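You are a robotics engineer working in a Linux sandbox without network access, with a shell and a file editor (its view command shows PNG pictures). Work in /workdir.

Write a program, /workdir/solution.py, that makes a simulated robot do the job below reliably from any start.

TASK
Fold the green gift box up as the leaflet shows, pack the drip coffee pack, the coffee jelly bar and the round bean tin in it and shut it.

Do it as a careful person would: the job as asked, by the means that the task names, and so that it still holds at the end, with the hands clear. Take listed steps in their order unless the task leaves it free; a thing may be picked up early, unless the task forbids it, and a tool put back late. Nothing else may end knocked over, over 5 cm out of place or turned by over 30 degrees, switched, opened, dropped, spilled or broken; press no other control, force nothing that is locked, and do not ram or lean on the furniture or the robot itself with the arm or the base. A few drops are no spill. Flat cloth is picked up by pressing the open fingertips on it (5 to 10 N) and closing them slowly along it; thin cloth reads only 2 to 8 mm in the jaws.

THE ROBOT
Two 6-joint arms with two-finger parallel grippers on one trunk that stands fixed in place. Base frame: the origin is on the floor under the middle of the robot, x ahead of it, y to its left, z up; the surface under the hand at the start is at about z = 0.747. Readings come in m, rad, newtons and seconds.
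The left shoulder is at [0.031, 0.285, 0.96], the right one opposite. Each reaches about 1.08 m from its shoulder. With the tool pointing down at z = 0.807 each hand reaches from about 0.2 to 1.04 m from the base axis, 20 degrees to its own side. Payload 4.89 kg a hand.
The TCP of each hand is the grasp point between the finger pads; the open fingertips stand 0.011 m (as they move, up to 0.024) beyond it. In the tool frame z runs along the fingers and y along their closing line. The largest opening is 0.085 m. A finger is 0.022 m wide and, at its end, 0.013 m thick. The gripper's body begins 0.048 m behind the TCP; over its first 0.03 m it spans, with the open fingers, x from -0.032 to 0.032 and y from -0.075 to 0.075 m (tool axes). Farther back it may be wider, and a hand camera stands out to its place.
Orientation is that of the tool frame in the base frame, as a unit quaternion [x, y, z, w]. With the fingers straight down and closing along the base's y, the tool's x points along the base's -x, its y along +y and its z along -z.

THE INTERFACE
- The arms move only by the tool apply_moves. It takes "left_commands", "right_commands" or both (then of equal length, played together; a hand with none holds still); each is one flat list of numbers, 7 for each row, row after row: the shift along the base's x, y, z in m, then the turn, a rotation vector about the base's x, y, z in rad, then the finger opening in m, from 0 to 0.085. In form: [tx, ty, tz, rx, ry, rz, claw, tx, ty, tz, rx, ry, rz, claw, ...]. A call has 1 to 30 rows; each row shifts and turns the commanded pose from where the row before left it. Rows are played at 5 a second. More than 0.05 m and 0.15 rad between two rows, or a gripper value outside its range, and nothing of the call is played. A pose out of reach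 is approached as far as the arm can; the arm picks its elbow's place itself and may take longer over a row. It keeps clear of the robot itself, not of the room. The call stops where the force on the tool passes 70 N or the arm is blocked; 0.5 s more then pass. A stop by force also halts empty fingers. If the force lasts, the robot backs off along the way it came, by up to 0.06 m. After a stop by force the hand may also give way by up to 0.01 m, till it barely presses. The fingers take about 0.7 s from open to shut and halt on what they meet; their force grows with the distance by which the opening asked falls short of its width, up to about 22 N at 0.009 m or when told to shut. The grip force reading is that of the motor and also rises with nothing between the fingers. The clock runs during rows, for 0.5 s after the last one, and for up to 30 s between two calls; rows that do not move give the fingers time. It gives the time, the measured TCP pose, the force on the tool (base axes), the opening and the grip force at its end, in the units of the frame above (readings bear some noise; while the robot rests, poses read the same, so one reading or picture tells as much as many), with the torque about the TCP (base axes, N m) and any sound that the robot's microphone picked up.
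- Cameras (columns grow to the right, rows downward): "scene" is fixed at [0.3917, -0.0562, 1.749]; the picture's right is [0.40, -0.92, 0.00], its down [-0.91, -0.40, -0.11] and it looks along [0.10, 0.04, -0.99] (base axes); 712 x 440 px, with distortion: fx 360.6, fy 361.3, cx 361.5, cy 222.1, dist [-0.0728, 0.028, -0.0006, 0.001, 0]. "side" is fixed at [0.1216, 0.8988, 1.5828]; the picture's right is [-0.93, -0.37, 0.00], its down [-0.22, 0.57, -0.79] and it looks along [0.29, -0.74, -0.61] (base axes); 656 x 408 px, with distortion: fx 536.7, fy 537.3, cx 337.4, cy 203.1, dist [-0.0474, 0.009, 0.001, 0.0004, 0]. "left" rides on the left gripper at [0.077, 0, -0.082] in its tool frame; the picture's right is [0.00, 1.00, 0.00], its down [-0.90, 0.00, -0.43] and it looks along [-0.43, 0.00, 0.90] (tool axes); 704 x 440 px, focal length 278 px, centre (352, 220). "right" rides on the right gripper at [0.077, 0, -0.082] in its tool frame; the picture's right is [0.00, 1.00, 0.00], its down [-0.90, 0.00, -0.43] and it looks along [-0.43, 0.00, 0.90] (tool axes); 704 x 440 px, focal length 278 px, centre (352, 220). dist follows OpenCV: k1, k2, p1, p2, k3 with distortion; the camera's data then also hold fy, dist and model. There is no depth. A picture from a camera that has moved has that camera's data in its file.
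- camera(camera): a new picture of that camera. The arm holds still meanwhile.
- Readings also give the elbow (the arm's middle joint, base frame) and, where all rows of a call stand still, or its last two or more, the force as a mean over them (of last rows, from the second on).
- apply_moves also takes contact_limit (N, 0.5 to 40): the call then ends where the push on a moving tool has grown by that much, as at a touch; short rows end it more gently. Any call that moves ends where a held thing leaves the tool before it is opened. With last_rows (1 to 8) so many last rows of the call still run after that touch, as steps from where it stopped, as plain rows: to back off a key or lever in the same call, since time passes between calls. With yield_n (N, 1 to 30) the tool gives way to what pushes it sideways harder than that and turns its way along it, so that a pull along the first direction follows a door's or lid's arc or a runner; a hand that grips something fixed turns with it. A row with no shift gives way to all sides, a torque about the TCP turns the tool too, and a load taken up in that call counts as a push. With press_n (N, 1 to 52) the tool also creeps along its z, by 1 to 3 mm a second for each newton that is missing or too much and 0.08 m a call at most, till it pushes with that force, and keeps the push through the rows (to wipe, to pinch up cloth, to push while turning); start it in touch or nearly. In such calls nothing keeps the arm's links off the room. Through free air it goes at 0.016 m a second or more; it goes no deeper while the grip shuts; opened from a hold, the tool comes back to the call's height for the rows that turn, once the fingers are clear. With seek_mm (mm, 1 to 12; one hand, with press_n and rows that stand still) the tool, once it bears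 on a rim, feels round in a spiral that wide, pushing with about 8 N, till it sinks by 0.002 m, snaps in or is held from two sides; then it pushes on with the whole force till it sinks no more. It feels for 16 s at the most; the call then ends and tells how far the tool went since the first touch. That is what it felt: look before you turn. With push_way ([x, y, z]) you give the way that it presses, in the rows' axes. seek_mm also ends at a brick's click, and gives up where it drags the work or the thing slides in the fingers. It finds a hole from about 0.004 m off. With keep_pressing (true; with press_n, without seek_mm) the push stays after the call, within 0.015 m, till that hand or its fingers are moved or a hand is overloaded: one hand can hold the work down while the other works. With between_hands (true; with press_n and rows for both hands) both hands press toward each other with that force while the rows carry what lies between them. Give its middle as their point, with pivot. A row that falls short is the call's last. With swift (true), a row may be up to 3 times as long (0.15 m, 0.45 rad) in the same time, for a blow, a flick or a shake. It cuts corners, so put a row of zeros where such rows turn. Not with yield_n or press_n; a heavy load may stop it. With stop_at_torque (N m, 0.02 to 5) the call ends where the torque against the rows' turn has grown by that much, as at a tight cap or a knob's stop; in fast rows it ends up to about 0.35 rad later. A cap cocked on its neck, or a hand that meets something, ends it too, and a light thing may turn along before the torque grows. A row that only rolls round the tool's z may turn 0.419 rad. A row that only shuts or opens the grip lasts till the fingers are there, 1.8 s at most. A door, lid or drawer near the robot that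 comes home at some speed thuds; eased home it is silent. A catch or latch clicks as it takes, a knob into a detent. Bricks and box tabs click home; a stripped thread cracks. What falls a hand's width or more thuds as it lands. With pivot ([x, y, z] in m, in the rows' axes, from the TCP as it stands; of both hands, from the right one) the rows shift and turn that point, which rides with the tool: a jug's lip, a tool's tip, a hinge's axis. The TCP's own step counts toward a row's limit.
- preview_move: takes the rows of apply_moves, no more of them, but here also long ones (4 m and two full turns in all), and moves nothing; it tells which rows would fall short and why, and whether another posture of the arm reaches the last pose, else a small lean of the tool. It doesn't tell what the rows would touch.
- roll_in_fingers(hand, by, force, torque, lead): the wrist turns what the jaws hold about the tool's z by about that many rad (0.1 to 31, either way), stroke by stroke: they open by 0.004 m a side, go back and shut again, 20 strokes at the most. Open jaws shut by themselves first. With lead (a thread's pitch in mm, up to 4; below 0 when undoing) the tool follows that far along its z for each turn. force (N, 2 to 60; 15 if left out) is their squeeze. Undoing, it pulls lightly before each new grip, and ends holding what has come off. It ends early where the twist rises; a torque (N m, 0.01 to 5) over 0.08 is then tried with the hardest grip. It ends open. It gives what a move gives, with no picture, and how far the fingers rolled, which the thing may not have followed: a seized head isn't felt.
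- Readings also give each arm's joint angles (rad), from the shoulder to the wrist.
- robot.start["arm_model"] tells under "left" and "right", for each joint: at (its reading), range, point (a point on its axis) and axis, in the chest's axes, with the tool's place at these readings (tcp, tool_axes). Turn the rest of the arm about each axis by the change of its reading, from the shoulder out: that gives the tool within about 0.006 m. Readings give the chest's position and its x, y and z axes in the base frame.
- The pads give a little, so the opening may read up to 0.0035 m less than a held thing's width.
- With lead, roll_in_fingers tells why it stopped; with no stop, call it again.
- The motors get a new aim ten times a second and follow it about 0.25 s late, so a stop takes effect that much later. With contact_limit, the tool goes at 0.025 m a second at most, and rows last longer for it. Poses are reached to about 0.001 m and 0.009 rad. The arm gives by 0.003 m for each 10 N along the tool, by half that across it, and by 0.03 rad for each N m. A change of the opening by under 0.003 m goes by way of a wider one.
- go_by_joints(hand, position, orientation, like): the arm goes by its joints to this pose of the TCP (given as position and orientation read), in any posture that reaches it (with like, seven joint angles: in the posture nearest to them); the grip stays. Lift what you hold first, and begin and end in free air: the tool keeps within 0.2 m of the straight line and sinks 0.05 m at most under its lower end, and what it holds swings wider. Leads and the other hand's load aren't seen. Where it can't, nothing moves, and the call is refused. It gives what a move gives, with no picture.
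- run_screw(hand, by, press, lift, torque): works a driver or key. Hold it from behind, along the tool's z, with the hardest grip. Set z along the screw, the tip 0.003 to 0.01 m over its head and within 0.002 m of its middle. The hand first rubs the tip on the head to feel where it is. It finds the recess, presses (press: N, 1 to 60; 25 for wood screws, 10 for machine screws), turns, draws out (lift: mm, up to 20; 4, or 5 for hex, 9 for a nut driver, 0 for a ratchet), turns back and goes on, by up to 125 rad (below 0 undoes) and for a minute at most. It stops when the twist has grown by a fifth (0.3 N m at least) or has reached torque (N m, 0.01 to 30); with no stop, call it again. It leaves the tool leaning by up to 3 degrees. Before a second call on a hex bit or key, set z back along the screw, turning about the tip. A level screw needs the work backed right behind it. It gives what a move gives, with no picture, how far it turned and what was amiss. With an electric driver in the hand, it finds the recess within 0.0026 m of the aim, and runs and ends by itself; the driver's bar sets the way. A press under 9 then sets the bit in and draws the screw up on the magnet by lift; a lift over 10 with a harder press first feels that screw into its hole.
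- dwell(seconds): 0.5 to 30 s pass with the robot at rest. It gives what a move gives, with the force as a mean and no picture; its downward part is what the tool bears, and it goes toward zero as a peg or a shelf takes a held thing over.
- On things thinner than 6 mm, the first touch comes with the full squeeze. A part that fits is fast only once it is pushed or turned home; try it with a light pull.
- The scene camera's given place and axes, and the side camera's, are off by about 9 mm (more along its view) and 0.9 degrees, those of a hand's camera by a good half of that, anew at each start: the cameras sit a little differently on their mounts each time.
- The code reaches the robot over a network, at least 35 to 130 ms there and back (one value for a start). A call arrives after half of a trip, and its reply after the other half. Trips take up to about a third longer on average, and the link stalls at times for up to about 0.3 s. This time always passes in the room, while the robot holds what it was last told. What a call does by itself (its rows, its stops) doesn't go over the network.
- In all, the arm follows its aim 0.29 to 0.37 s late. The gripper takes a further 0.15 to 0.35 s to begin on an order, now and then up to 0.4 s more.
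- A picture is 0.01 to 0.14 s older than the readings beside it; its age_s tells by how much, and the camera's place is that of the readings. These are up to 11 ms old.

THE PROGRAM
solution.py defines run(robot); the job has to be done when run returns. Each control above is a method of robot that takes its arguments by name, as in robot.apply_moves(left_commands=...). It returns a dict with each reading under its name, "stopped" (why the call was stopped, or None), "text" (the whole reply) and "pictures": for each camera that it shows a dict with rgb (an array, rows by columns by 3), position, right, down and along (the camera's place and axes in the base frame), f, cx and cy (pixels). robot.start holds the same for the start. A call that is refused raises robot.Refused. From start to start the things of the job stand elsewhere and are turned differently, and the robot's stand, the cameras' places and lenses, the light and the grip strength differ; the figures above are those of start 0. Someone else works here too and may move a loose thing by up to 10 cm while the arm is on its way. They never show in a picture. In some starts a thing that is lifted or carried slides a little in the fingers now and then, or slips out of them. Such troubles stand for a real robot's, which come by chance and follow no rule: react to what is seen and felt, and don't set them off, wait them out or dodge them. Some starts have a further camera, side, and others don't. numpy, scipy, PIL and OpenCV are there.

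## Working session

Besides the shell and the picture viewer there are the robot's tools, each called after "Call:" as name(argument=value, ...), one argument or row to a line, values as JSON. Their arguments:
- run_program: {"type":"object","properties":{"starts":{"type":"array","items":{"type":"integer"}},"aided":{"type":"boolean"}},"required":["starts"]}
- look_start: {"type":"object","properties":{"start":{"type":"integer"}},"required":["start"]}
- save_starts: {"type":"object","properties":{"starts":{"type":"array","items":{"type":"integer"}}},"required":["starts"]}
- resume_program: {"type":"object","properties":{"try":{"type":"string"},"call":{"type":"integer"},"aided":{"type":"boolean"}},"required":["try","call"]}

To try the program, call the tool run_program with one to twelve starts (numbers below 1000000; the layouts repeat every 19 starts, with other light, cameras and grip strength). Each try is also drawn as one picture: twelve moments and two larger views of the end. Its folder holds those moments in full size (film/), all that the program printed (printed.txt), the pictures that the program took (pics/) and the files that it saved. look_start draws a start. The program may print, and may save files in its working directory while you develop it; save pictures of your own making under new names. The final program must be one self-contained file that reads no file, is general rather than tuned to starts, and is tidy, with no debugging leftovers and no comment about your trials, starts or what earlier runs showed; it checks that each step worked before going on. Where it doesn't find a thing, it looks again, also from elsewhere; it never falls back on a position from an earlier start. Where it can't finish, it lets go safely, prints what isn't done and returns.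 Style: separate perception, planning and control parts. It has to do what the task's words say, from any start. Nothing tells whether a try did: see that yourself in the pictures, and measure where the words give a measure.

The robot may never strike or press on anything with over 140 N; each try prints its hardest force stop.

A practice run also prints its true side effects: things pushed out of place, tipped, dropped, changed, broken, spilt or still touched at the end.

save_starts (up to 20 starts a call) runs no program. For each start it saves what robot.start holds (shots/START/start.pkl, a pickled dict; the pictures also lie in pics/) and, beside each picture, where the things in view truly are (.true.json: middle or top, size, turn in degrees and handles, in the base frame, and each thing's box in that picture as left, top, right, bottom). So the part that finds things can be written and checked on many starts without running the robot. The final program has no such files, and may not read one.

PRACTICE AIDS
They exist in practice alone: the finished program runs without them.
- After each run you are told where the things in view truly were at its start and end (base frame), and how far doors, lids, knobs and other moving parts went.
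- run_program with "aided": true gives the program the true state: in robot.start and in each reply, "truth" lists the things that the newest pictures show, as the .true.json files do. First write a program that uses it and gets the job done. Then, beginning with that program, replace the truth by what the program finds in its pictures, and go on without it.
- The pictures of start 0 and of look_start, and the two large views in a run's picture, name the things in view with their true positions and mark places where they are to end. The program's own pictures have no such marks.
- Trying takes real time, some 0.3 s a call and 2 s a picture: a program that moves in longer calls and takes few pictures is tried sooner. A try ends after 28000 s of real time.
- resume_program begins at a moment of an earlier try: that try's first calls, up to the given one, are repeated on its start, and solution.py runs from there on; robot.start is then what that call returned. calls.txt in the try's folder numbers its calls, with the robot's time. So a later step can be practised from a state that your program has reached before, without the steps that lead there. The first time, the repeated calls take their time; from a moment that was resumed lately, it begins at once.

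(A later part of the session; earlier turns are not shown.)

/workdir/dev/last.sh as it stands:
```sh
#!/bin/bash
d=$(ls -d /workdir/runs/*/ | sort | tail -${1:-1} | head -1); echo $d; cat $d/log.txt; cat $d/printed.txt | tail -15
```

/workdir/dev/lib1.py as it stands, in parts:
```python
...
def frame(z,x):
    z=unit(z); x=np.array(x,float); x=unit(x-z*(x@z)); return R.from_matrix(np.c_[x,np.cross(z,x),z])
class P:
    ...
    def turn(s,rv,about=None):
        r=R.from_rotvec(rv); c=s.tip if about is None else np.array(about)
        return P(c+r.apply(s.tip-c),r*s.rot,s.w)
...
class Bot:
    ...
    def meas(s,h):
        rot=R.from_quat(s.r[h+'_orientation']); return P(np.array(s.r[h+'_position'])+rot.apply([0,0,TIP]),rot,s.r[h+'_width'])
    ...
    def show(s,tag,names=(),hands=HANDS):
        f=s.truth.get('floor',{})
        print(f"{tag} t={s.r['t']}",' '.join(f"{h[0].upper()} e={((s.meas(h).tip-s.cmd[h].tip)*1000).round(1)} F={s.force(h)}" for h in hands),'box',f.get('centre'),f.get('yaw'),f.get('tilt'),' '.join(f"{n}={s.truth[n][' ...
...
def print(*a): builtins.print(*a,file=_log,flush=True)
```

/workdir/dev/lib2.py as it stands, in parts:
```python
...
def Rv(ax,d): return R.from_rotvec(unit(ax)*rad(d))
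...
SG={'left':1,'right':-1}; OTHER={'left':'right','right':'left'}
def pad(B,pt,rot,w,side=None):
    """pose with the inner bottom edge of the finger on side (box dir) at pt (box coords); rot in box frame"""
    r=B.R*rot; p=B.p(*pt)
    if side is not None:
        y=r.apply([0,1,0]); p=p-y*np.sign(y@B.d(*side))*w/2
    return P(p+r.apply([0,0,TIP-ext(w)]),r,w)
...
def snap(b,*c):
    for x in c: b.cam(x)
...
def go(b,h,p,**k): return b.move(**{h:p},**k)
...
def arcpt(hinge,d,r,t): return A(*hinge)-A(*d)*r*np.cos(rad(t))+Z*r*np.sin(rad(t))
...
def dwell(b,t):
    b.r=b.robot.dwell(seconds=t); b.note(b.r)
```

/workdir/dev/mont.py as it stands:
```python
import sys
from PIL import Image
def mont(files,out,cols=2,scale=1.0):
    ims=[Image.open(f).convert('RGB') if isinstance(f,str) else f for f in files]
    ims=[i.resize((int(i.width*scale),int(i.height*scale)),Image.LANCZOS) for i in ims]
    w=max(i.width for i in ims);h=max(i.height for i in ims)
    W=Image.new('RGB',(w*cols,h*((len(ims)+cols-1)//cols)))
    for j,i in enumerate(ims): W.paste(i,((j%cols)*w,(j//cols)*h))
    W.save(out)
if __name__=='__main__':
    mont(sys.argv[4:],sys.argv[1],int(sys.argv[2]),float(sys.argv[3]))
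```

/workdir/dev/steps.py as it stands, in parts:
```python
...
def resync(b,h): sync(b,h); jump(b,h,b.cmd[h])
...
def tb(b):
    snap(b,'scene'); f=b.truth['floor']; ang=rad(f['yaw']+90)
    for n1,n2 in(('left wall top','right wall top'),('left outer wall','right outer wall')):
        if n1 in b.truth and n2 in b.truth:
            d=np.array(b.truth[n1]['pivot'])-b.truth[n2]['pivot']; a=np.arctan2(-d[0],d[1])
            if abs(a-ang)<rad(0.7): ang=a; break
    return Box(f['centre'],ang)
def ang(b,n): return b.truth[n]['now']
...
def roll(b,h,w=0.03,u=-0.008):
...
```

```bash
cd /workdir; cat > dev/steps2.py <<'E'
exec(open('/workdir/dev/steps.py').read())
FING=A(*[(sx*0.011,sy*y,-l) for sx in(-1,1) for sy in(-1,1) for y,l in((0.0065,0),(0.013,0.008),(0.013,0.04))])
def support(rot,m): return float((rot.apply(FING)@-m).max())
def pinch_pose(B,h,psi=80,w=0.0,r=0.03,v=0.035,lean=30):
    s=SG[h]; rr=Rv(V,psi-90); base=Rv(U,-s*lean)*frame((0,0,-1),(0,-s,0))
    return pad(B,A(-0.056,s*v,0.00075)+rr.apply([0,0,r]),rr*base,w)
def grab_front(b,h,psi=80):
    B=tb(b)
    go(b,h,[pinch_pose(B,h,psi,0.04,0.15),pinch_pose(B,h,psi,0.04,0.08)]); go(b,h,pinch_pose(B,h,psi,0.04),v=0.1)
    go(b,h,pinch_pose(B,h,psi),hold=3); assert b.r[h+'_width']>0.0008
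def let_front(b,h):
    p=b.cmd[h]; go(b,h,p.sh([0,0,0],0.04),hold=2); go(b,h,[p.sh([0,0,0.07],0.04),p.sh([0,SG[h]*0.12,0.15],0.04)])
def ear_pose(B,s,e,th,om,rot,hh=0.02,r=0.036):
    t=rad(th); w=rad(om); a=A(e*np.cos(t),0,np.sin(t)); n=A(-e*np.sin(t),0,np.cos(t))
    d=s*V*np.cos(w)+n*np.sin(w); m=-n*np.cos(w)+s*V*np.sin(w)
    return pad(B,A(e*0.056,s*0.0885,0.00075)+a*hh+d*r+m*(support(rot,m)+0.00075),rot,0)
def ears(b,h):
    s=SG[h]; B=tb(b); N=['front wall','back wall',h+' front ear',h+' back ear',h+' lid wing']
    go(b,h,pad(B,(-0.05,s*0.22,0.2),D,0))
    for e,nm in((-1,'front wall'),(1,'back wall')):
        oms=(-25,0,22,45,67,90,112,135); th=ang(b,nm)
        leans=(15,)*8 if e<0 else (45,45,42,38,32,26,20,15)
        p=[ear_pose(B,s,e,th,om,Rv(U,-s*l)*D) for om,l in zip(oms,leans)]
        go(b,h,[p[0].sh(B.d(0,s*0.06,0.1)),p[0].sh(B.d(0,s*0.04,0.01)),p[0]])
        go(b,h,p[1:5],v=0.1); snap(b,'scene'); b.show('mid',N,[h])
        go(b,h,p[5:],v=0.1); dwell(b,7); snap(b,'scene'); b.show('ear',N,[h])
        go(b,h,[p[-2],p[-3],p[-4].sh(B.d(0,s*0.01,0.01)),p[-4].sh(B.d(-e*0.02,s*0.06,0.08))]); b.show('free',N,[h])
def raise_side(b,h):
    s=SG[h]; o=OTHER[h]; B=tb(b); N=['front wall','back wall']+[h+x for x in(' front ear',' back ear',' outer wall',' wall top',' inner wall')]
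    d=-V*s; rot=frame((0,0,-1),d); held=b.cmd[o]
    def at(r,t,l):
        rr=Rv(U,-s*l)*rot; return pad(B,arcpt((0,s*0.0905,0),d,r,t)-rr.apply([0.011,0,0]),rr,0)
    go(b,h,[at(0.2,35,45),at(0.16,5,45)])
    go(b,o,held.turn(B.d(*U)*s*rad(7),B.p(0,-s*0.0905,0)),v=0.1); snap(b,'scene'); b.show('tilt',N,[h])
    go(b,h,[at(0.14,6,45),at(0.12,8,45)],v=0.1)
    go(b,o,held,v=0.1); b.show('under',N,[h])
    go(b,h,[at(0.10,13,45),at(0.085,18,45),at(0.078,28,45),at(0.072,42,42)],v=0.1); b.show('mid',N,[h])
    go(b,h,[at(0.055,60,40),at(0.047,75,35),at(0.047,91,30)],v=0.1); dwell(b,5); snap(b,'scene'); b.show('up',N,[h])
    go(b,h,[at(0.047,70,35),at(0.06,45,42),at(0.14,20,42)]); b.show('free',N,[h])
E
cat > solution.py <<'E'
exec(open('/workdir/dev/steps2.py').read())
def run(robot):
    b=Bot(robot); B=tb(b)
    go(b,'left',pinch_pose(B,'left'),v=0.1)
    ears(b,'right'); go(b,'right',b.cmd['right'].sh([0,-0.05,0.08])); let_front(b,'left'); grab_front(b,'right'); ears(b,'left')
    raise_side(b,'left')
    go(b,'right',pinch_pose(tb(b),'right',90),v=0.1)
    roll(b,'left')
    h='left'; go(b,h,b.cmd[h].sh([0,0,0],0.04),hold=3); go(b,h,b.cmd[h].sh([0,0.02,0.15])); snap(b,'scene',h)
    b.show('end',['front wall','back wall']+[h+x for x in(' front ear',' back ear',' outer wall',' wall top',' inner wall')])
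E
```

```text
(no output)
```

Call:
resume_program(
  try="runs/023_start15",
  call=46,
  aided=true,
)

```text
start 15: the program ran to its end; ended at 202 s after 69 calls; force stops 0; side effects: trap leaflet was pushed out of place; gift front is still touched; picture: runs/024_start15/film.png
truly, at the start (base frame, m): green gift box middle [0.583, 0.046, 0.748], turned -78.0 degrees; drip coffee pack middle [0.548, 0.461, 0.758], turned -125.0 degrees; green gift box inside top [0.587, 0.047, 0.749], turned -78.0 degrees; coffee jelly bar middle [0.465, 0.262, 0.757], turned -102.0 degrees; round bean tin middle [0.531, -0.242, 0.758], turned 24.0 degrees; green gift box right front ear middle [0.521, -0.082, 0.748], turned to -0.0 degrees (shut 90.0, open 0.0); green gift box right outer wall middle [0.608, -0.074, 0.748], turned to -0.0 degrees (shut 90.0, open 0.0); green gift box right wall top middle [0.615, -0.108, 0.748], turned to 0.0 degrees (shut 90.0, open 0.0); green gift box right inner wall middle [0.622, -0.141, 0.748], turned to 0.0 degrees (shut 90.0, open 0.0); green gift box front wall middle [0.497, 0.028, 0.748], turned to 0.0 degrees (shut 90.0, open 0.0); green gift box right back ear middle [0.691, -0.047, 0.748], turned to 0.0 degrees (shut 90.0, open 0.0); green gift box back wall middle [0.669, 0.064, 0.748], turned to -0.0 degrees (shut 90.0, open 0.0); green gift box left inner wall middle [0.544, 0.233, 0.748], turned to 0.0 degrees (shut 90.0, open 0.0); green gift box right lid wing middle [0.777, -0.023, 0.748], turned to 0.0 degrees (shut 90.0, open 0.0); green gift box left front ear middle [0.475, 0.14, 0.748], turned to -0.0 degrees (shut 90.0, open 0.0); green gift box left wall top middle [0.551, 0.2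, 0.748], turned to 0.0 degrees (shut 90.0, open 0.0)
truly, at the end (base frame, m): green gift box middle [0.586, 0.046, 0.748], turned -78.0 degrees; drip coffee pack middle [0.548, 0.461, 0.758], turned -125.0 degrees; green gift box inside top [0.59, 0.047, 0.749], turned -78.0 degrees; coffee jelly bar middle [0.465, 0.262, 0.757], turned -102.0 degrees; round bean tin middle [0.531, -0.242, 0.758], turned 24.0 degrees; green gift box front wall middle [0.531, 0.035, 0.78], turned to 89.7 degrees (shut 90.0, open 0.0); green gift box right front ear middle [0.574, -0.051, 0.779], turned to 78.8 degrees (shut 90.0, open 0.0); green gift box right outer wall middle [0.611, -0.074, 0.749], turned to 0.3 degrees (shut 90.0, open 0.0); green gift box right back ear middle [0.651, -0.034, 0.786], turned to 81.5 degrees (shut 90.0, open 0.0); green gift box right wall top middle [0.618, -0.108, 0.749], turned to 0.3 degrees (shut 90.0, open 0.0); green gift box back wall middle [0.655, 0.061, 0.777], turned to 64.2 degrees (shut 90.0, open 0.0); green gift box left lid wing middle [0.667, 0.171, 0.858], turned to 14.9 degrees (shut 90.0, open 0.0); green gift box left front ear middle [0.536, 0.13, 0.779], turned to 80.3 degrees (shut 90.0, open 0.0); green gift box left inner wall middle [0.558, 0.182, 0.798], turned to 21.6 degrees (shut 90.0, open 0.0); green gift box right inner wall middle [0.625, -0.141, 0.749], turned to 0.2 degrees (shut 90.0, open 0.0); green gift box left back ear middle [0.614, 0.146, 0.786], turned to 80.6 degrees (shut 90.0, open 0.0)
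truly, parts that move: green gift box right front ear turns from 90 (shut) to 0 (open) degrees: -0 at the start, -0 to 135.1 on the way, 78.8 at the end; green gift box right outer wall turns from 90 (shut) to 0 (open) degrees: -0 at the start, -0.6 to 6.5 on the way, 0.3 at the end; green gift box right wall top turns from 90 (shut) to 0 (open) degrees: 0 at the start, 0 to 0.3 on the way, 0.3 at the end; green gift box right inner wall turns from 90 (shut) to 0 (open) degrees: 0 at the start, 0 to 0.2 on the way, 0.2 at the end; green gift box front wall turns from 90 (shut) to 0 (open) degrees: 0 at the start, 0 to 137 on the way, 89.7 at the end; green gift box right back ear turns from 90 (shut) to 0 (open) degrees: 0 at the start, 0 to 139.1 on the way, 81.5 at the end; green gift box back wall turns from 90 (shut) to 0 (open) degrees: -0 at the start, -0 to 135.1 on the way, 64.2 at the end; green gift box left inner wall turns from 90 (shut) to 0 (open) degrees: 0 at the start, 0 to 44.3 on the way, 21.6 at the end
```

```bash
cd /workdir; dev/last.sh | cut -c1-330
```

```text
/workdir/runs/024_start15/
mid t=96.4 R e=[-0.4 -0.7  0.1] F=[ 1.  -0.6 -0.2] box [0.587, 0.046, 0.748] -78.0 0 front wall=79.9 back wall=57.2 right front ear=86.7 right back ear=0.1 right lid wing=0.2
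ear t=105.3 R e=[0.8 0.1 0.3] F=[-0.1 -0.4  0.6] box [0.586, 0.045, 0.748] -79.0 0 front wall=80.0 back wall=57.2 right front ear=134.7 right back ear=0.1 right lid wing=0.2
free t=107.3 R e=[ 0.1 -1.2  0.5] F=[-0.3 -0.5 -0.2] box [0.586, 0.045, 0.748] -79.0 0 front wall=80.0 back wall=57.2 right front ear=79.1 right back ear=0.1 right lid wing=0.2
mid t=111.8 R e=[ 0.6 -0.7  0.3] F=[-0.3  0.1  0. ] box [0.585, 0.045, 0.755] -79.0 7 front wall=87.0 back wall=80.3 right front ear=79.1 right back ear=52.4 right lid wing=0.2
ear t=120.7 R e=[-0.3  0.3  1.1] F=[-0.6 -0.2  0. ] box [0.586, 0.046, 0.748] -78.0 0 front wall=80.1 back wall=62.0 right front ear=79.0 right back ear=139.1 right lid wing=101.4
free t=122.6 R e=[-0.4 -0.4 -0.4] F=[-0.1  0.1  0.1] box [0.585, 0.046, 0.748] -78.0 0 front wall=80.1 back wall=62.3 right front ear=79.0 right back ear=81.8 right lid wing=58.5
mid t=141.1 L e=[-0.6  0.6 -2.2] F=[-0.8 -0.1  0. ] box [0.586, 0.046, 0.748] -79.0 0 front wall=80.2 back wall=62.4 left front ear=84.4 left back ear=0.3 left lid wing=0.0
ear t=150.0 L e=[-0.5  0.6 -2.7] F=[-0.3  0.3  0. ] box [0.585, 0.046, 0.748] -78.0 0 front wall=80.0 back wall=62.4 left front ear=135.6 left back ear=0.3 left lid wing=0.0
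free t=151.9 L e=[-0.8  0.3 -3.5] F=[-0.7 -0.6  0.1] box [0.586, 0.046, 0.748] -78.0 0 front wall=80.0 back wall=62.6 left front ear=79.7 left back ear=0.3 left lid wing=0.0
mid t=156.2 L e=[-0.5  1.1 -2.9] F=[-0.3  1.1 -1.2] box [0.586, 0.046, 0.753] -79.0 5 front wall=85.2 back wall=80.8 left front ear=79.7 left back ear=57.7 left lid wing=0.0
ear t=165.1 L e=[-0.6  0.3 -2.2] F=[0.3 0.6 0.1] box [0.586, 0.045, 0.748] -79.0 0 front wall=80.0 back wall=65.6 left front ear=79.6 left back ear=137.2 left lid wing=14.9
free t=167.1 L e=[-0.9  0.7 -4. ] F=[0.7 0.4 0.3] box [0.586, 0.046, 0.748] -78.0 0 front wall=80.0 back wall=65.6 left front ear=79.5 left back ear=80.6 left lid wing=14.9
tilt t=171.7 L e=[-0.9  0.1  1.6] F=[-3.7 -0.9 18.5] box [0.585, 0.045, 0.76] -78.0 7 front wall=79.8 back wall=64.0 left front ear=79.5 left back ear=80.6 left outer wall=-0.1 left wall top=-0.0 left inner wall=-0.0
under t=174.1 L e=[-1.   1.9 -1.3] F=[-1.8  4.1  9.4] box [0.586, 0.046, 0.749] -78.0 0 front wall=80.0 back wall=64.1 left front ear=79.5 left back ear=80.6 left outer wall=6.6 left wall top=3.4 left inner wall=3.1
mid t=175.8 L e=[-1.4  0.5 -3.1] F=[-0.4  0.8 -0.3] box [0.586, 0.046, 0.749] -78.0 0 front wall=79.8 back wall=64.1 left front ear=79.5 left back ear=80.5 left outer wall=37.3 left wall top=14.9 left inner wall=7.6
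up t=182.8 L e=[-0.7  0.7 -2.5] F=[ 0.2  1.8 -1. ] box [0.586, 0.046, 0.749] -79.0 0 front wall=80.1 back wall=64.0 left front ear=90.7 left back ear=90.9 left outer wall=90.5 left wall top=9.7 left inner wall=4.9
free t=184.6 L e=[-0.4  0.7 -4.1] F=[ 0.2  0.7 -0.5] box [0.586, 0.046, 0.748] -78.0 0 front wall=80.0 back wall=63.9 left front ear=79.7 left back ear=80.6 left outer wall=48.7 left wall top=9.6 left inner wall=4.9
g70 t=191.1 L e=[-1.2  0.9 -2.9] F=[-0.1  1.7  0.7] box [0.586, 0.046, 0.748] -78.0 0 front wall=90.0 back wall=64.0 left front ear=99.0 left back ear=94.6 left outer wall=17.8 left wall top=119.5 left inner wall=24.5
g110 t=192.6 L e=[-0.7  1.  -2.9] F=[0.  0.4 0.5] box [0.586, 0.046, 0.748] -78.0 0 front wall=89.9 back wall=64.1 left front ear=90.6 left back ear=90.4 left outer wall=11.9 left wall top=123.5 left inner wall=24.3
g150 t=194.1 L e=[-0.7  0.6 -2.6] F=[0.5 0.5 0.7] box [0.586, 0.046, 0.748] -78.0 0 front wall=90.0 back wall=64.1 left front ear=95.8 left back ear=94.4 left outer wall=1.6 left wall top=141.8 left inner wall=24.8
near t=195.8 L e=[-0.2  0.5 -3.2] F=[0.7 0.1 0.5] box [0.586, 0.046, 0.748] -78.0 0 front wall=89.9 back wall=64.1 left front ear=93.4 left back ear=92.5 left outer wall=0.2 left wall top=141.6 left inner wall=23.7
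0.0159
shut t=197.9 L e=[ 0.1  0.8 -1.5] F=[ 1.4 -0.7  3.3] box [0.586, 0.046, 0.749] -78.0 0 front wall=89.5 back wall=64.1 left front ear=89.6 left back ear=89.8 left outer wall=-1.1 left wall top=122.7 left inner wall=44.3
0.0033
end t=201.8 L e=[-1.   0.2 -3.2] F=[ 0.4 -0.7 -0.1] R e=[0.3 0.3 0.2] F=[ 0.6  0.3 -0.2] box [0.586, 0.046, 0.748] -78.0 0 front wall=89.7 back wall=64.2 left front ear=80.3 left back ear=80.6 left outer wall=0.1 left wall top=125.5 left inner wall=21.6
```

```bash
cd /workdir; tail -28 runs/024_start15/calls.txt | head -16 | cut -c1-100
cat >> dev/steps2.py <<'E'
def raise_side(b,h):
    s=SG[h]; o=OTHER[h]; B=tb(b); N=['front wall','back wall']+[h+x for x in(' front ear',' back ear',' outer wall',' wall top',' inner wall')]
    d=-V*s; rot=frame((0,0,-1),d); held=b.cmd[o]
    def at(r,t,l):
        rr=Rv(U,-s*l)*rot; return pad(B,arcpt((0,s*0.0905,0),d,r,t)-rr.apply([0.011,0,0]),rr,0)
    go(b,h,[at(0.2,35,45),at(0.16,7,45)])
    go(b,o,held.turn(B.d(*U)*s*rad(8),B.p(0,-s*0.0905,0)),v=0.1); b.show('tilt',N,[h])
    go(b,h,[at(0.14,8,45),at(0.12,10,45)],v=0.1)
    go(b,o,held,v=0.1); b.show('under',N,[h])
    go(b,h,[at(0.10,14,45),at(0.085,20,45),at(0.078,28,45),at(0.072,42,42)],v=0.1); b.show('mid',N,[h])
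    go(b,h,[at(0.055,60,40),at(0.047,75,35),at(0.047,91,30)],v=0.1); dwell(b,5); snap(b,'scene'); b.show('up',N,[h])
    go(b,h,[at(0.047,70,35),at(0.06,45,42),at(0.14,20,42)]); b.show('free',N,[h])
def roll(b,h,u=-0.008):
    s=SG[h]; B=tb(b); N=['front wall','back wall']+[h+x for x in(' front ear',' back ear',' outer wall',' wall top',' inner wall')]
    at=lambda v,z,w=0.042: pad(B,A(u,s*v,z),D,w,-V*s)
    go(b,h,[at(0.24,0.12),at(0.205,0.085)])
    go(b,h,[at(0.18,0.085),at(0.145,0.105),at(0.11,0.115)],v=0.08); b.show('a',N,[h])
    go(b,h,[at(0.085,0.112),at(0.065,0.098),at(0.055,0.08)],v=0.08); b.show('b',N,[h])
    go(b,h,[at(0.055,0.06)],v=0.05); snap(b,'scene'); b.show('c',N,[h])
    go(b,h,[at(0.058,0.045,0.036)],v=0.05); b.show('d',N,[h])
    go(b,h,[at(0.064,0.03,0.029)],v=0.05); snap(b,'scene',OTHER[h]); b.show('e',N,[h])
    go(b,h,[at(0.072,0.02,0.02)],v=0.03,hold=2); b.show('f',N,[h]); print(b.r[h+'_width'])
    go(b,h,[at(0.082,0.02,0.01),at(0.088,0.02,0)],v=0.03,hold=4); snap(b,'scene',OTHER[h]); b.show('shut',N,[h]); print(b.r[h+'_width'])
E
cat > solution.py <<'E'
exec(open('/workdir/dev/steps2.py').read())
def run(robot):
    b=Bot(robot); B=tb(b); resync(b,'left')
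    raise_side(b,'left')
    go(b,'right',pinch_pose(tb(b),'right',90),v=0.1)
    roll(b,'left')
    h='left'; go(b,h,b.cmd[h].sh([0,0,0],0.04),hold=3); go(b,h,b.cmd[h].sh([0,0.0,0.15])); snap(b,'scene',h)
    b.show('end',['front wall','back wall']+[h+x for x in(' front ear',' back ear',' outer wall',' wall top',' inner wall')])
E
```

```text
88 167.1 s camera
89 170.8 s apply_moves
90 171.7 s apply_moves
91 171.7 s camera
92 173.2 s apply_moves
93 174.1 s apply_moves
94 175.8 s apply_moves
95 177.3 s apply_moves
96 182.8 s dwell
97 182.9 s camera
98 184.6 s apply_moves
99 184.6 s camera
100 185.7 s apply_moves
101 185.8 s camera
102 189.4 s apply_moves
103 191.1 s apply_moves
```

Call:
resume_program(
  try="runs/024_start15",
  call=88,
  aided=true,
)

```text
start 15: the program ran to its end; ended at 207 s after 32 calls; force stops 0; side effects: trap leaflet was pushed out of place; gift front is still touched; picture: runs/025_start15/film.png
truly, at the start (base frame, m): green gift box middle [0.583, 0.046, 0.748], turned -78.0 degrees; drip coffee pack middle [0.548, 0.461, 0.758], turned -125.0 degrees; green gift box inside top [0.587, 0.047, 0.749], turned -78.0 degrees; coffee jelly bar middle [0.465, 0.262, 0.757], turned -102.0 degrees; round bean tin middle [0.531, -0.242, 0.758], turned 24.0 degrees; green gift box right front ear middle [0.521, -0.082, 0.748], turned to -0.0 degrees (shut 90.0, open 0.0); green gift box right outer wall middle [0.608, -0.074, 0.748], turned to -0.0 degrees (shut 90.0, open 0.0); green gift box right wall top middle [0.615, -0.108, 0.748], turned to 0.0 degrees (shut 90.0, open 0.0); green gift box right inner wall middle [0.622, -0.141, 0.748], turned to 0.0 degrees (shut 90.0, open 0.0); green gift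 box front wall middle [0.497, 0.028, 0.748], turned to 0.0 degrees (shut 90.0, open 0.0); green gift box right back ear middle [0.691, -0.047, 0.748], turned to 0.0 degrees (shut 90.0, open 0.0); green gift box back wall middle [0.669, 0.064, 0.748], turned to -0.0 degrees (shut 90.0, open 0.0); green gift box left inner wall middle [0.544, 0.233, 0.748], turned to 0.0 degrees (shut 90.0, open 0.0); green gift box right lid wing middle [0.777, -0.023, 0.748], turned to 0.0 degrees (shut 90.0, open 0.0); green gift box left front ear middle [0.475, 0.14, 0.748], turned to -0.0 degrees (shut 90.0, open 0.0); green gift box left wall top middle [0.551, 0.2, 0.748], turned to 0.0 degrees (shut 90.0, open 0.0)
truly, at the end (base frame, m): green gift box middle [0.586, 0.045, 0.748], turned -79.0 degrees; drip coffee pack middle [0.548, 0.461, 0.758], turned -125.0 degrees; green gift box inside top [0.59, 0.046, 0.749], turned -79.0 degrees; coffee jelly bar middle [0.465, 0.262, 0.757], turned -102.0 degrees; round bean tin middle [0.531, -0.242, 0.758], turned 24.0 degrees; green gift box front wall middle [0.532, 0.034, 0.78], turned to 89.7 degrees (shut 90.0, open 0.0); green gift box right front ear middle [0.574, -0.052, 0.779], turned to 78.8 degrees (shut 90.0, open 0.0); green gift box right outer wall middle [0.611, -0.075, 0.748], turned to 0.3 degrees (shut 90.0, open 0.0); green gift box right back ear middle [0.652, -0.036, 0.786], turned to 79.4 degrees (shut 90.0, open 0.0); green gift box left inner wall middle [0.566, 0.151, 0.821], turned to 68.3 degrees (shut 90.0, open 0.0); green gift box left lid wing middle [0.661, 0.161, 0.863], turned to 49.4 degrees (shut 90.0, open 0.0); green gift box right wall top middle [0.617, -0.109, 0.749], turned to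 0.5 degrees (shut 90.0, open 0.0); green gift box back wall middle [0.656, 0.059, 0.777], turned to 62.9 degrees (shut 90.0, open 0.0); green gift box left front ear middle [0.538, 0.127, 0.779], turned to 87.1 degrees (shut 90.0, open 0.0); green gift box right inner wall middle [0.624, -0.142, 0.749], turned to 0.2 degrees (shut 90.0, open 0.0); green gift box left back ear middle [0.615, 0.147, 0.786], turned to 77.4 degrees (shut 90.0, open 0.0)
truly, parts that move: green gift box right front ear turns from 90 (shut) to 0 (open) degrees: -0 at the start, -0 to 135.1 on the way, 78.8 at the end; green gift box right outer wall turns from 90 (shut) to 0 (open) degrees: -0 at the start, -0 to 7.6 on the way, 0.3 at the end; green gift box right wall top turns from 90 (shut) to 0 (open) degrees: 0 at the start, 0 to 0.6 on the way, 0.5 at the end; green gift box right inner wall turns from 90 (shut) to 0 (open) degrees: 0 at the start, 0 to 0.2 on the way, 0.2 at the end; green gift box front wall turns from 90 (shut) to 0 (open) degrees: 0 at the start, 0 to 90 on the way, 89.7 at the end; green gift box right back ear turns from 90 (shut) to 0 (open) degrees: 0 at the start, 0 to 136.1 on the way, 79.4 at the end; green gift box back wall turns from 90 (shut) to 0 (open) degrees: -0 at the start, -0 to 81.1 on the way, 62.9 at the end; green gift box left inner wall turns from 90 (shut) to 0 (open) degrees: 0 at the start, 0 to 119.7 on the way, 68.3 at the end
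```

```bash
cd /workdir; dev/last.sh | cut -c1-330 | sed 's/left //g; s/ wall=/=/g'; ls runs/025*/pics
```

```text
/workdir/runs/025_start15/
tilt t=172.6 L e=[-0.5 -0.7  0.1] F=[0.9 0.3 0.1] box [0.586, 0.045, 0.762] -78.0 8 front=80.1 back=59.0 front ear=77.2 back ear=77.4 outer=-0.1 wall top=-0.0 inner=-0.0
under t=174.9 L e=[0.1 0.3 0.2] F=[-0.4  0.6 -0.5] box [0.586, 0.047, 0.748] -78.0 0 front=79.8 back=59.2 front ear=77.2 back ear=77.4 outer=9.0 wall top=4.4 inner=4.0
mid t=176.6 L e=[-0.6 -0.1  0.3] F=[ 0.3  0.5 -0.2] box [0.587, 0.046, 0.748] -79.0 0 front=79.7 back=59.2 front ear=77.2 back ear=77.3 outer=40.5 wall top=13.4 inner=5.7
up t=183.7 L e=[-0.2  0.1  0.1] F=[-0.1  1.3 -1.4] box [0.587, 0.046, 0.749] -79.0 0 front=79.9 back=59.2 front ear=96.0 back ear=92.4 outer=91.3 wall top=9.0 inner=3.7
free t=185.4 L e=[-0.9  0.2 -1. ] F=[-0.5 -1.  -0.2] box [0.586, 0.046, 0.748] -78.0 0 front=79.6 back=60.0 front ear=79.7 back ear=77.4 outer=49.2 wall top=9.0 inner=3.7
a t=192.6 L e=[-0.   1.7 -0.2] F=[ 0.4 -0.3  0.5] box [0.586, 0.046, 0.749] -78.0 0 front=89.4 back=60.1 front ear=88.8 back ear=82.9 outer=77.9 wall top=12.6 inner=6.0
b t=194.5 L e=[ 0.1  1.7 -0. ] F=[-0.9  0.2  1.3] box [0.586, 0.045, 0.748] -78.0 0 front=89.3 back=60.1 front ear=90.0 back ear=95.7 outer=90.4 wall top=55.5 inner=17.8
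c t=195.6 L e=[0.1 1.5 0.5] F=[-1.   0.8  2.8] box [0.586, 0.045, 0.748] -78.0 0 front=89.5 back=60.2 front ear=90.1 back ear=93.4 outer=90.4 wall top=33.8 inner=72.0
d t=196.7 L e=[0.6 0.8 2.2] F=[-0.6 -1.   5.8] box [0.586, 0.046, 0.748] -79.0 0 front=89.7 back=60.6 front ear=89.5 back ear=90.0 outer=89.8 wall top=22.9 inner=104.2
e t=198.5 L e=[ 1.4 -2.2 12.7] F=[-1.9 -6.1 29.7] box [0.586, 0.046, 0.748] -79.0 0 front=89.9 back=61.0 front ear=89.7 back ear=90.3 outer=90.1 wall top=24.2 inner=109.7
f t=200.7 L e=[ 1.6 -3.4 18.7] F=[-5.8 -4.5 43.8] box [0.586, 0.046, 0.748] -79.0 0 front=89.7 back=61.6 front ear=97.4 back ear=90.7 outer=90.5 wall top=24.2 inner=113.8
0.0256
shut t=202.6 L e=[ 2.4 -5.1 14.4] F=[ -0.9 -11.9  32.3] box [0.586, 0.046, 0.748] -79.0 0 front=89.8 back=62.2 front ear=94.3 back ear=90.4 outer=90.6 wall top=24.2 inner=119.6
0.019
end t=207.2 L e=[-0.5  0.4 -0.2] F=[-0.1  0.4  0. ] R e=[ 0.2 -0.1 -0.1] F=[0.7 0.8 0.1] box [0.586, 0.045, 0.748] -79.0 0 front=89.7 back=62.9 front ear=87.1 back ear=77.4 outer=89.7 wall top=24.2 inner=68.3
113_scene.json
113_scene.png
114_scene.json
114_scene.png
116_scene.json
116_scene.png
125_scene.json
125_scene.png
127_scene.json
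127_scene.png
129_scene.json
129_scene.png
134_scene.json
134_scene.png
137_scene.json
137_scene.png
138_right.json
138_right.png
141_scene.json
141_scene.png
142_right.json
142_right.png
145_scene.json
145_scene.png
146_left.json
146_left.png
```

```bash
cd /workdir; d=runs/025_start15/pics; python3 dev/mont.py /tmp/m.png 2 1 $d/138_right.png $d/146_left.png; grep -n "sound\|click" -r runs/025_start15/log.txt | head
```

```text
(no output)
```

View /tmp/m.png

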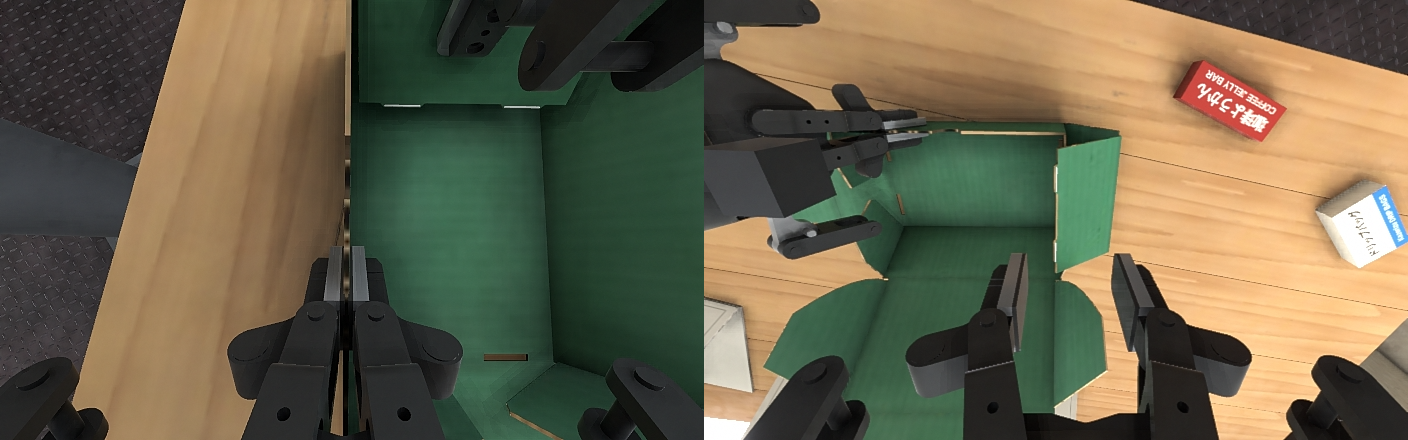

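```bash
cd /workdir; sed -n 88,104p runs/025_start15/calls.txt | cut -c1-100
cat >> dev/steps2.py <<'E'
def square(b,h,w=0.068,lean=12):
    s=SG[h]; B=tb(b); N=['front wall','back wall','lid',h+' front ear',h+' back ear',h+' lid wing']
    rot=Rv(U,-s*lean)*frame((0,0,-1),s*V)
    at=lambda u,z: pad(B,(u,s*0.093,z),rot,w)
    go(b,h,[at(0,0.2),at(0.008,0.1),at(0.015,0.078)]); go(b,h,at(0.015,0.071),v=0.05)
    go(b,h,b.cmd[h],hold=5,press_n=4); snap(b,'scene'); b.show('on',N,[h]); print(loc(B,b.meas(h).tip))
    for i in range(3):
        go(b,h,b.cmd[h].sh(B.d(-0.007,0,-0.001)),v=0.02,hold=3,press_n=5,push_way=[0,0,-1]); b.show('drag',N,[h]); print(loc(B,b.meas(h).tip),b.r[h+'_moment'])
    go(b,h,b.cmd[h],hold=8,press_n=12,push_way=[0,0,-1],keep_pressing=True); snap(b,'scene',OTHER[h]); b.show('held',N,[h]); print(loc(B,b.meas(h).tip),b.r[h+'_moment'])
E
cat > solution.py <<'E'
exec(open('/workdir/dev/steps2.py').read())
def run(robot):
    b=Bot(robot); B=tb(b); resync(b,'left')
    go(b,'left',b.cmd['left'].sh([0,0.03,0.12])); let_front(b,'right'); grab_front(b,'left'); go(b,'left',pinch_pose(B,'left',90.5),v=0.1)
    square(b,'right'); let_front(b,'left'); snap(b,'scene'); b.show('let',['front wall','back wall'])
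    roll(b,'left')
    h='left'; go(b,h,b.cmd[h].sh([0,0,0],0.04),hold=3); go(b,h,b.cmd[h].sh([0,0.0,0.15])); snap(b,'scene',h)
    b.show('end',['front wall','back wall']+[h+x for x in(' front ear',' back ear',' outer wall',' wall top',' inner wall')])
E
```

```text
88 167.0 s camera
89 167.0 s camera
90 167.9 s go_by_joints
91 168.0 s camera
92 171.7 s apply_moves
93 172.6 s apply_moves
94 174.1 s apply_moves
95 174.9 s apply_moves
96 176.6 s apply_moves
97 178.1 s apply_moves
98 183.7 s dwell
99 183.7 s camera
100 185.4 s apply_moves
101 185.5 s camera
102 186.6 s apply_moves
103 186.6 s camera
104 190.3 s apply_moves
```

```bash
cd /workdir; python3 - <<'E'
s=open('dev/steps2.py').read()
s=s.replace("[at(0,0.2),at(0.008,0.1),at(0.015,0.078)]); go(b,h,at(0.015,0.071),v=0.05)","[at(0,0.2),at(0.02,0.1),at(0.033,0.078)]); go(b,h,at(0.033,0.069),v=0.05)")
s=s.replace("B.d(-0.007,0,-0.001)),v=0.02","B.d(-0.012,0,0)),v=0.02")
open('dev/steps2.py','w').write(s)
E
cat > dev/l.sh <<'E'
#!/bin/bash
/workdir/dev/last.sh $1 | sed 's/left /L/g; s/right /R/g; s/ wall=/=/g; s/  */ /g; s/\[ /[/g; s/ \]/]/g' | cut -c1-260
E
chmod +x dev/l.sh
```

```text
(no output)
```

Call:
resume_program(
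  try="runs/025_start15",
  call=100,
  aided=true,
)

```text
start 15: the program ran to its end; ended at 238 s after 42 calls; force stops 0; side effects: trap leaflet was pushed out of place; gift right front ear is still touched; gift right dust is still touched; gift right back ear is still touched; picture: runs/026_start15/film.png
truly, at the start (base frame, m): green gift box middle [0.583, 0.046, 0.748], turned -78.0 degrees; drip coffee pack middle [0.548, 0.461, 0.758], turned -125.0 degrees; green gift box inside top [0.587, 0.047, 0.749], turned -78.0 degrees; coffee jelly bar middle [0.465, 0.262, 0.757], turned -102.0 degrees; round bean tin middle [0.531, -0.242, 0.758], turned 24.0 degrees; green gift box right front ear middle [0.521, -0.082, 0.748], turned to -0.0 degrees (shut 90.0, open 0.0); green gift box right outer wall middle [0.608, -0.074, 0.748], turned to -0.0 degrees (shut 90.0, open 0.0); green gift box right wall top middle [0.615, -0.108, 0.748], turned to 0.0 degrees (shut 90.0, open 0.0); green gift box right inner wall middle [0.622, -0.141, 0.748], turned to 0.0 degrees (shut 90.0, open 0.0); green gift box front wall middle [0.497, 0.028, 0.748], turned to 0.0 degrees (shut 90.0, open 0.0); green gift box right back ear middle [0.691, -0.047, 0.748], turned to 0.0 degrees (shut 90.0, open 0.0); green gift box back wall middle [0.669, 0.064, 0.748], turned to -0.0 degrees (shut 90.0, open 0.0); green gift box left inner wall middle [0.544, 0.233, 0.748], turned to 0.0 degrees (shut 90.0, open 0.0); green gift box right lid wing middle [0.777, -0.023, 0.748], turned to 0.0 degrees (shut 90.0, open 0.0); green gift box left front ear middle [0.475, 0.14, 0.748], turned to -0.0 degrees (shut 90.0, open 0.0); green gift box left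 wall top middle [0.551, 0.2, 0.748], turned to 0.0 degrees (shut 90.0, open 0.0)
truly, at the end (base frame, m): green gift box middle [0.588, 0.047, 0.748], turned -79.0 degrees; drip coffee pack middle [0.548, 0.461, 0.758], turned -125.0 degrees; green gift box inside top [0.592, 0.048, 0.749], turned -79.0 degrees; coffee jelly bar middle [0.465, 0.262, 0.757], turned -102.0 degrees; round bean tin middle [0.531, -0.242, 0.758], turned 24.0 degrees; green gift box right front ear middle [0.575, -0.051, 0.778], turned to 76.3 degrees (shut 90.0, open 0.0); green gift box right back ear middle [0.64, -0.033, 0.781], turned to 89.5 degrees (shut 90.0, open 0.0); green gift box right outer wall middle [0.611, -0.073, 0.748], turned to 0.2 degrees (shut 90.0, open 0.0); green gift box right lid wing middle [0.679, -0.044, 0.867], turned to -5.8 degrees (shut 90.0, open 0.0); green gift box left lid wing middle [0.617, 0.146, 0.869], turned to 68.7 degrees (shut 90.0, open 0.0); green gift box right wall top middle [0.618, -0.107, 0.748], turned to 0.5 degrees (shut 90.0, open 0.0); green gift box front wall middle [0.534, 0.037, 0.78], turned to 91.8 degrees (shut 90.0, open 0.0); green gift box right inner wall middle [0.624, -0.14, 0.748], turned to 0.2 degrees (shut 90.0, open 0.0); green gift box back wall middle [0.647, 0.059, 0.78], turned to 82.1 degrees (shut 90.0, open 0.0); green gift box tuck flap middle [0.663, 0.061, 0.95], turned to 0.2 degrees (shut 90.0, open 0.0); green gift box lid middle [0.656, 0.06, 0.866], turned to 3.2 degrees (shut 90.0, open 0.0)
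truly, parts that move: green gift box right front ear turns from 90 (shut) to 0 (open) degrees: -0 at the start, -0 to 79.1 on the way, 76.3 at the end; green gift box right outer wall turns from 90 (shut) to 0 (open) degrees: -0 at the start, -0 to 7.6 on the way, 0.2 at the end; green gift box right wall top turns from 90 (shut) to 0 (open) degrees: 0 at the start, 0 to 0.6 on the way, 0.5 at the end; green gift box right inner wall turns from 90 (shut) to 0 (open) degrees: 0 at the start, 0 to 0.2 on the way, 0.2 at the end; green gift box front wall turns from 90 (shut) to 0 (open) degrees: 0 at the start, 0 to 91.8 on the way, 91.8 at the end; green gift box right back ear turns from 90 (shut) to 0 (open) degrees: 0 at the start, 0 to 89.5 on the way, 89.5 at the end; green gift box back wall turns from 90 (shut) to 0 (open) degrees: -0 at the start, -0 to 87.2 on the way, 82.1 at the end; green gift box left inner wall turns from 90 (shut) to 0 (open) degrees: 0 at the start, 0 to 121.6 on the way, 83.5 at the end
```

```bash
cd /workdir; dev/l.sh
```

```text
/workdir/runs/026_start15/
on t=206.5 R e=[0. 0. 0.] F=[1.3 0. 3.] box [0.586, 0.047, 0.748] -78.0 0 front=90.0 back=56.2 lid=-1.2 Rfront ear=78.8 Rback ear=79.9 Rlid wing=40.6
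[0.0325 -0.091 0.0579]
drag t=208.4 R e=[0. 0. 0.] F=[0.4 -0.8 4.8] box [0.586, 0.047, 0.748] -78.0 0 front=90.0 back=66.1 lid=-1.2 Rfront ear=78.8 Rback ear=80.9 Rlid wing=30.6
[0.021 -0.0904 0.0588] [0.02, -0.19, -0.1]
drag t=210.3 R e=[0. 0. 0.] F=[-0.6 -0.5 4.8] box [0.586, 0.047, 0.748] -78.0 0 front=90.1 back=76.8 lid=-1.2 Rfront ear=78.8 Rback ear=81.3 Rlid wing=12.5
[0.0087 -0.0906 0.0581] [0.06, -0.25, 0.03]
drag t=212.2 R e=[0. 0. 0.] F=[0.2 0.3 3.] box [0.586, 0.047, 0.748] -78.0 0 front=90.2 back=85.3 lid=-1.2 Rfront ear=78.8 Rback ear=83.5 Rlid wing=-2.7
[-0.0038 -0.0901 0.0559] [0.06, -0.2, -0.02]
held t=214.7 R e=[0. 0. 0.] F=[-1.2 -0.1 11.] box [0.586, 0.047, 0.748] -78.0 0 front=90.3 back=86.1 lid=-1.2 Rfront ear=78.8 Rback ear=83.6 Rlid wing=-10.0
[-0.0036 -0.09 0.0553] [0.04, -0.1, 0.02]
let t=218.7 L e=[-0.4 1.1 -0.3] F=[-0.2 -0.3 -0.1] R e=[0.4 0.2 -0.5] F=[-0.3 0.7 11.5] box [0.586, 0.047, 0.748] -78.0 0 front=91.8 back=86.7
a t=224.6 L e=[-0. -0.5 1.1] F=[0. 0.5 -0.2] box [0.586, 0.047, 0.749] -78.0 1 front=91.7 back=87.2 Lfront ear=89.3 Lback ear=83.2 Louter=78.6 Lwall top=12.2 Linner=5.9
b t=226.5 L e=[-0.4 0.1 0.8] F=[0.4 0. -0.4] box [0.586, 0.047, 0.748] -78.0 0 front=91.7 back=87.2 Lfront ear=89.9 Lback ear=90.0 Louter=90.4 Lwall top=55.7 Linner=17.2
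c t=227.7 L e=[-0.7 0.3 0.7] F=[-0.5 -1.2 1.6] box [0.586, 0.047, 0.748] -78.0 0 front=91.7 back=87.2 Lfront ear=89.5 Lback ear=89.4 Louter=89.0 Lwall top=81.1 Linner=19.9
d t=228.8 L e=[0.8 0.5 8.6] F=[-5.3 -1.7 18.2] box [0.586, 0.047, 0.748] -78.0 0 front=91.7 back=87.2 Lfront ear=89.5 Lback ear=89.2 Louter=88.3 Lwall top=91.9 Linner=21.8
e t=230.6 L e=[2.1 -1.3 16.8] F=[-11.6 -2.6 33.9] box [0.586, 0.047, 0.749] -79.0 1 front=91.2 back=87.2 Lfront ear=89.7 Lback ear=93.2 Louter=90.2 Lwall top=77.1 Linner=54.5
f t=232.2 L e=[3.2 -0.3 21.6] F=[-14.2 -0.9 46.3] box [0.586, 0.047, 0.749] -79.0 2 front=91.2 back=87.2 Lfront ear=94.5 Lback ear=92.8 Louter=90.5 Lwall top=59.6 Linner=91.5
0.021
shut t=234.0 L e=[3.4 0.6 19.6] F=[-13.4 3.7 42.] box [0.587, 0.047, 0.749] -79.0 1 front=91.2 back=87.2 Lfront ear=89.8 Lback ear=90.3 Louter=90.2 Lwall top=56.4 Linner=121.6
0.0071
end t=237.7 L e=[-0.1 0.8 0.1] F=[-0.3 -0.5 -0.5] R e=[-0.4 -0.2 -1.6] F=[-0.7 0.3 11.3] box [0.588, 0.047, 0.748] -79.0 0 front=91.8 back=82.1 Lfront ear=89.5 Lback ear=91.2 Louter=89.6 Lwall top=61.8 Linner=83.5
```

```bash
cd /workdir; ls runs/026_start15/pics | grep png | tr '\n' ' '; ls runs/026_start15/film; d=runs/026_start15/pics; python3 dev/mont.py /tmp/m.png 2 1 $(ls $d/*_right.png | head -2) $(ls $d/*_left.png | head -2)
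```

```text
129_scene.png 134_scene.png 139_scene.png 143_scene.png 148_scene.png 149_left.png 152_scene.png 153_scene.png 158_scene.png 161_scene.png 162_right.png 165_scene.png 166_right.png 169_scene.png 170_left.png 00_167s.png
01_177s.png
02_185s.png
03_198s.png
04_207s.png
05_215s.png
06_219s.png
07_219s.png
08_228s.png
09_234s.png
10_238s.png
11_238s.png
```

View /tmp/m.png

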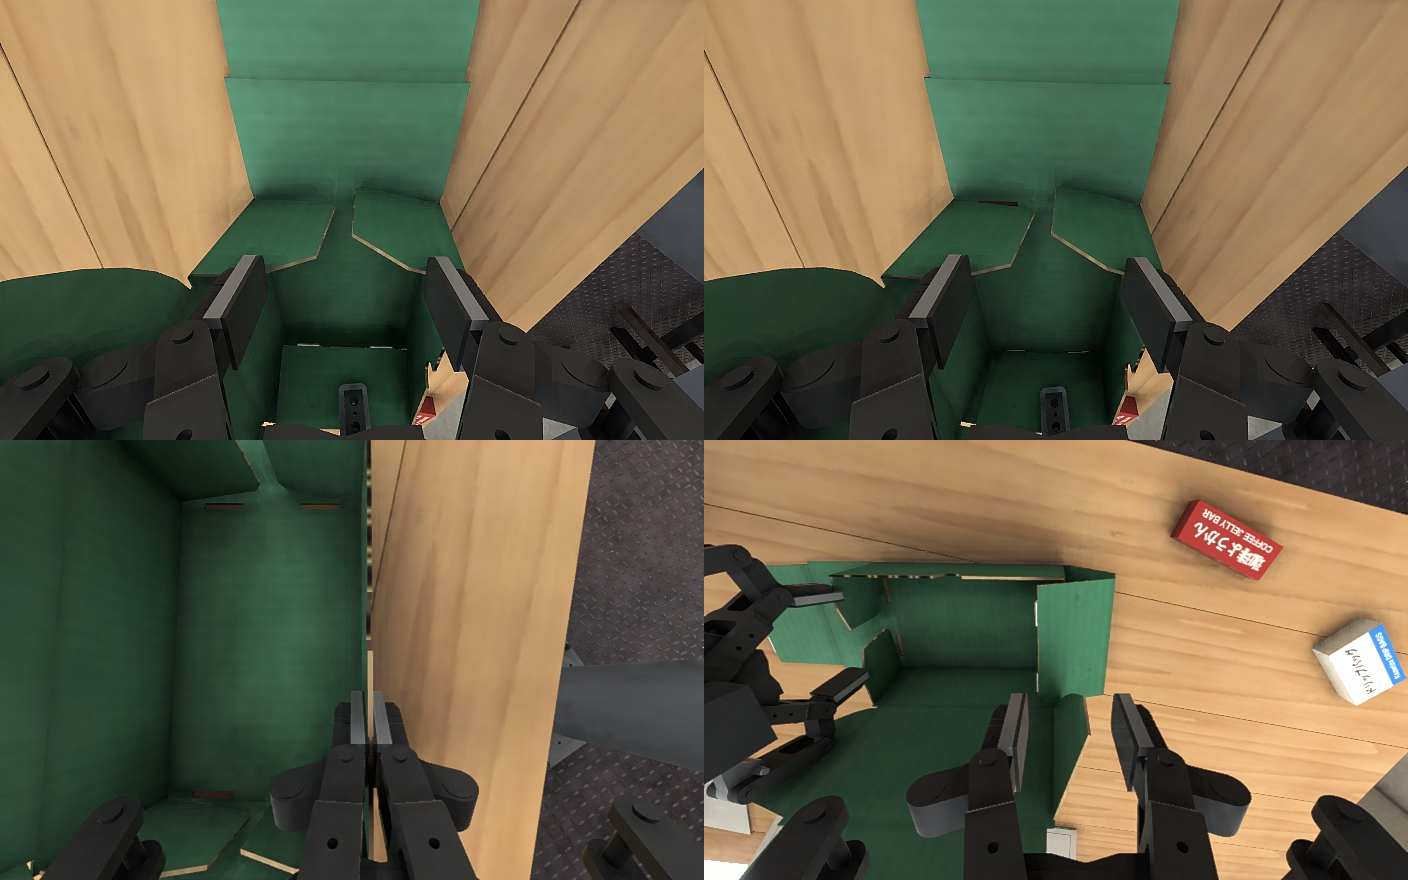

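```bash
cd /workdir
ls dev; cat dev/cam.py; python3 -c "
from PIL import Image; print(Image.open('/workdir/dev/ortho.png').size)"; ls runs/002_start0/pics runs/003_start0/pics runs/004_start0/pics| grep png | tr '\n' ' '
```

```text
cam.py
l.sh
last.sh
lib0.py
lib1.py
lib2.py
m.png
m2.png
mont.py
ortho.png
reach.py
scenes0.png
scenes1.png
scenes2.png
scenes3.png
steps.py
steps2.py
sum.py
import json,numpy as np,cv2
from PIL import Image
def load(p):
    c=json.load(open(p.replace('.png','.json')))
    c={k:(np.array(v) if isinstance(v,list) else v) for k,v in c.items()}
    c['rgb']=np.array(Image.open(p).convert('RGB')); return c
def ray(c,u,v):
    return c['right']*(u-c['cx'])/c['f']+c['down']*(v-c['cy'])/c.get('fy',c['f'])+c['along']
def onz(c,u,v,z=0.747):
    d=ray(c,u,v); return c['position']+d*(z-c['position'][2])/d[2]
(1440, 1290)
000_left.png 000_right.png 000_scene.png 000_side.png 003_left.png 006_left.png 008_left.png 010_left.png 013_left.png 015_left.png 017_left.png 000_left.png 000_right.png 000_scene.png 000_side.png 003_left.png 006_left.png 008_left.png 010_left.png 012_left.png 015_left.png 017_left.png 019_left.png 023_left.png 025_left.png 027_left.png 030_left.png 032_left.png 034_left.png 000_left.png 000_right.png 000_scene.png 000_side.png 007_left.png 009_left.png 011_left.png 014_left.png 015_side.png 
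```

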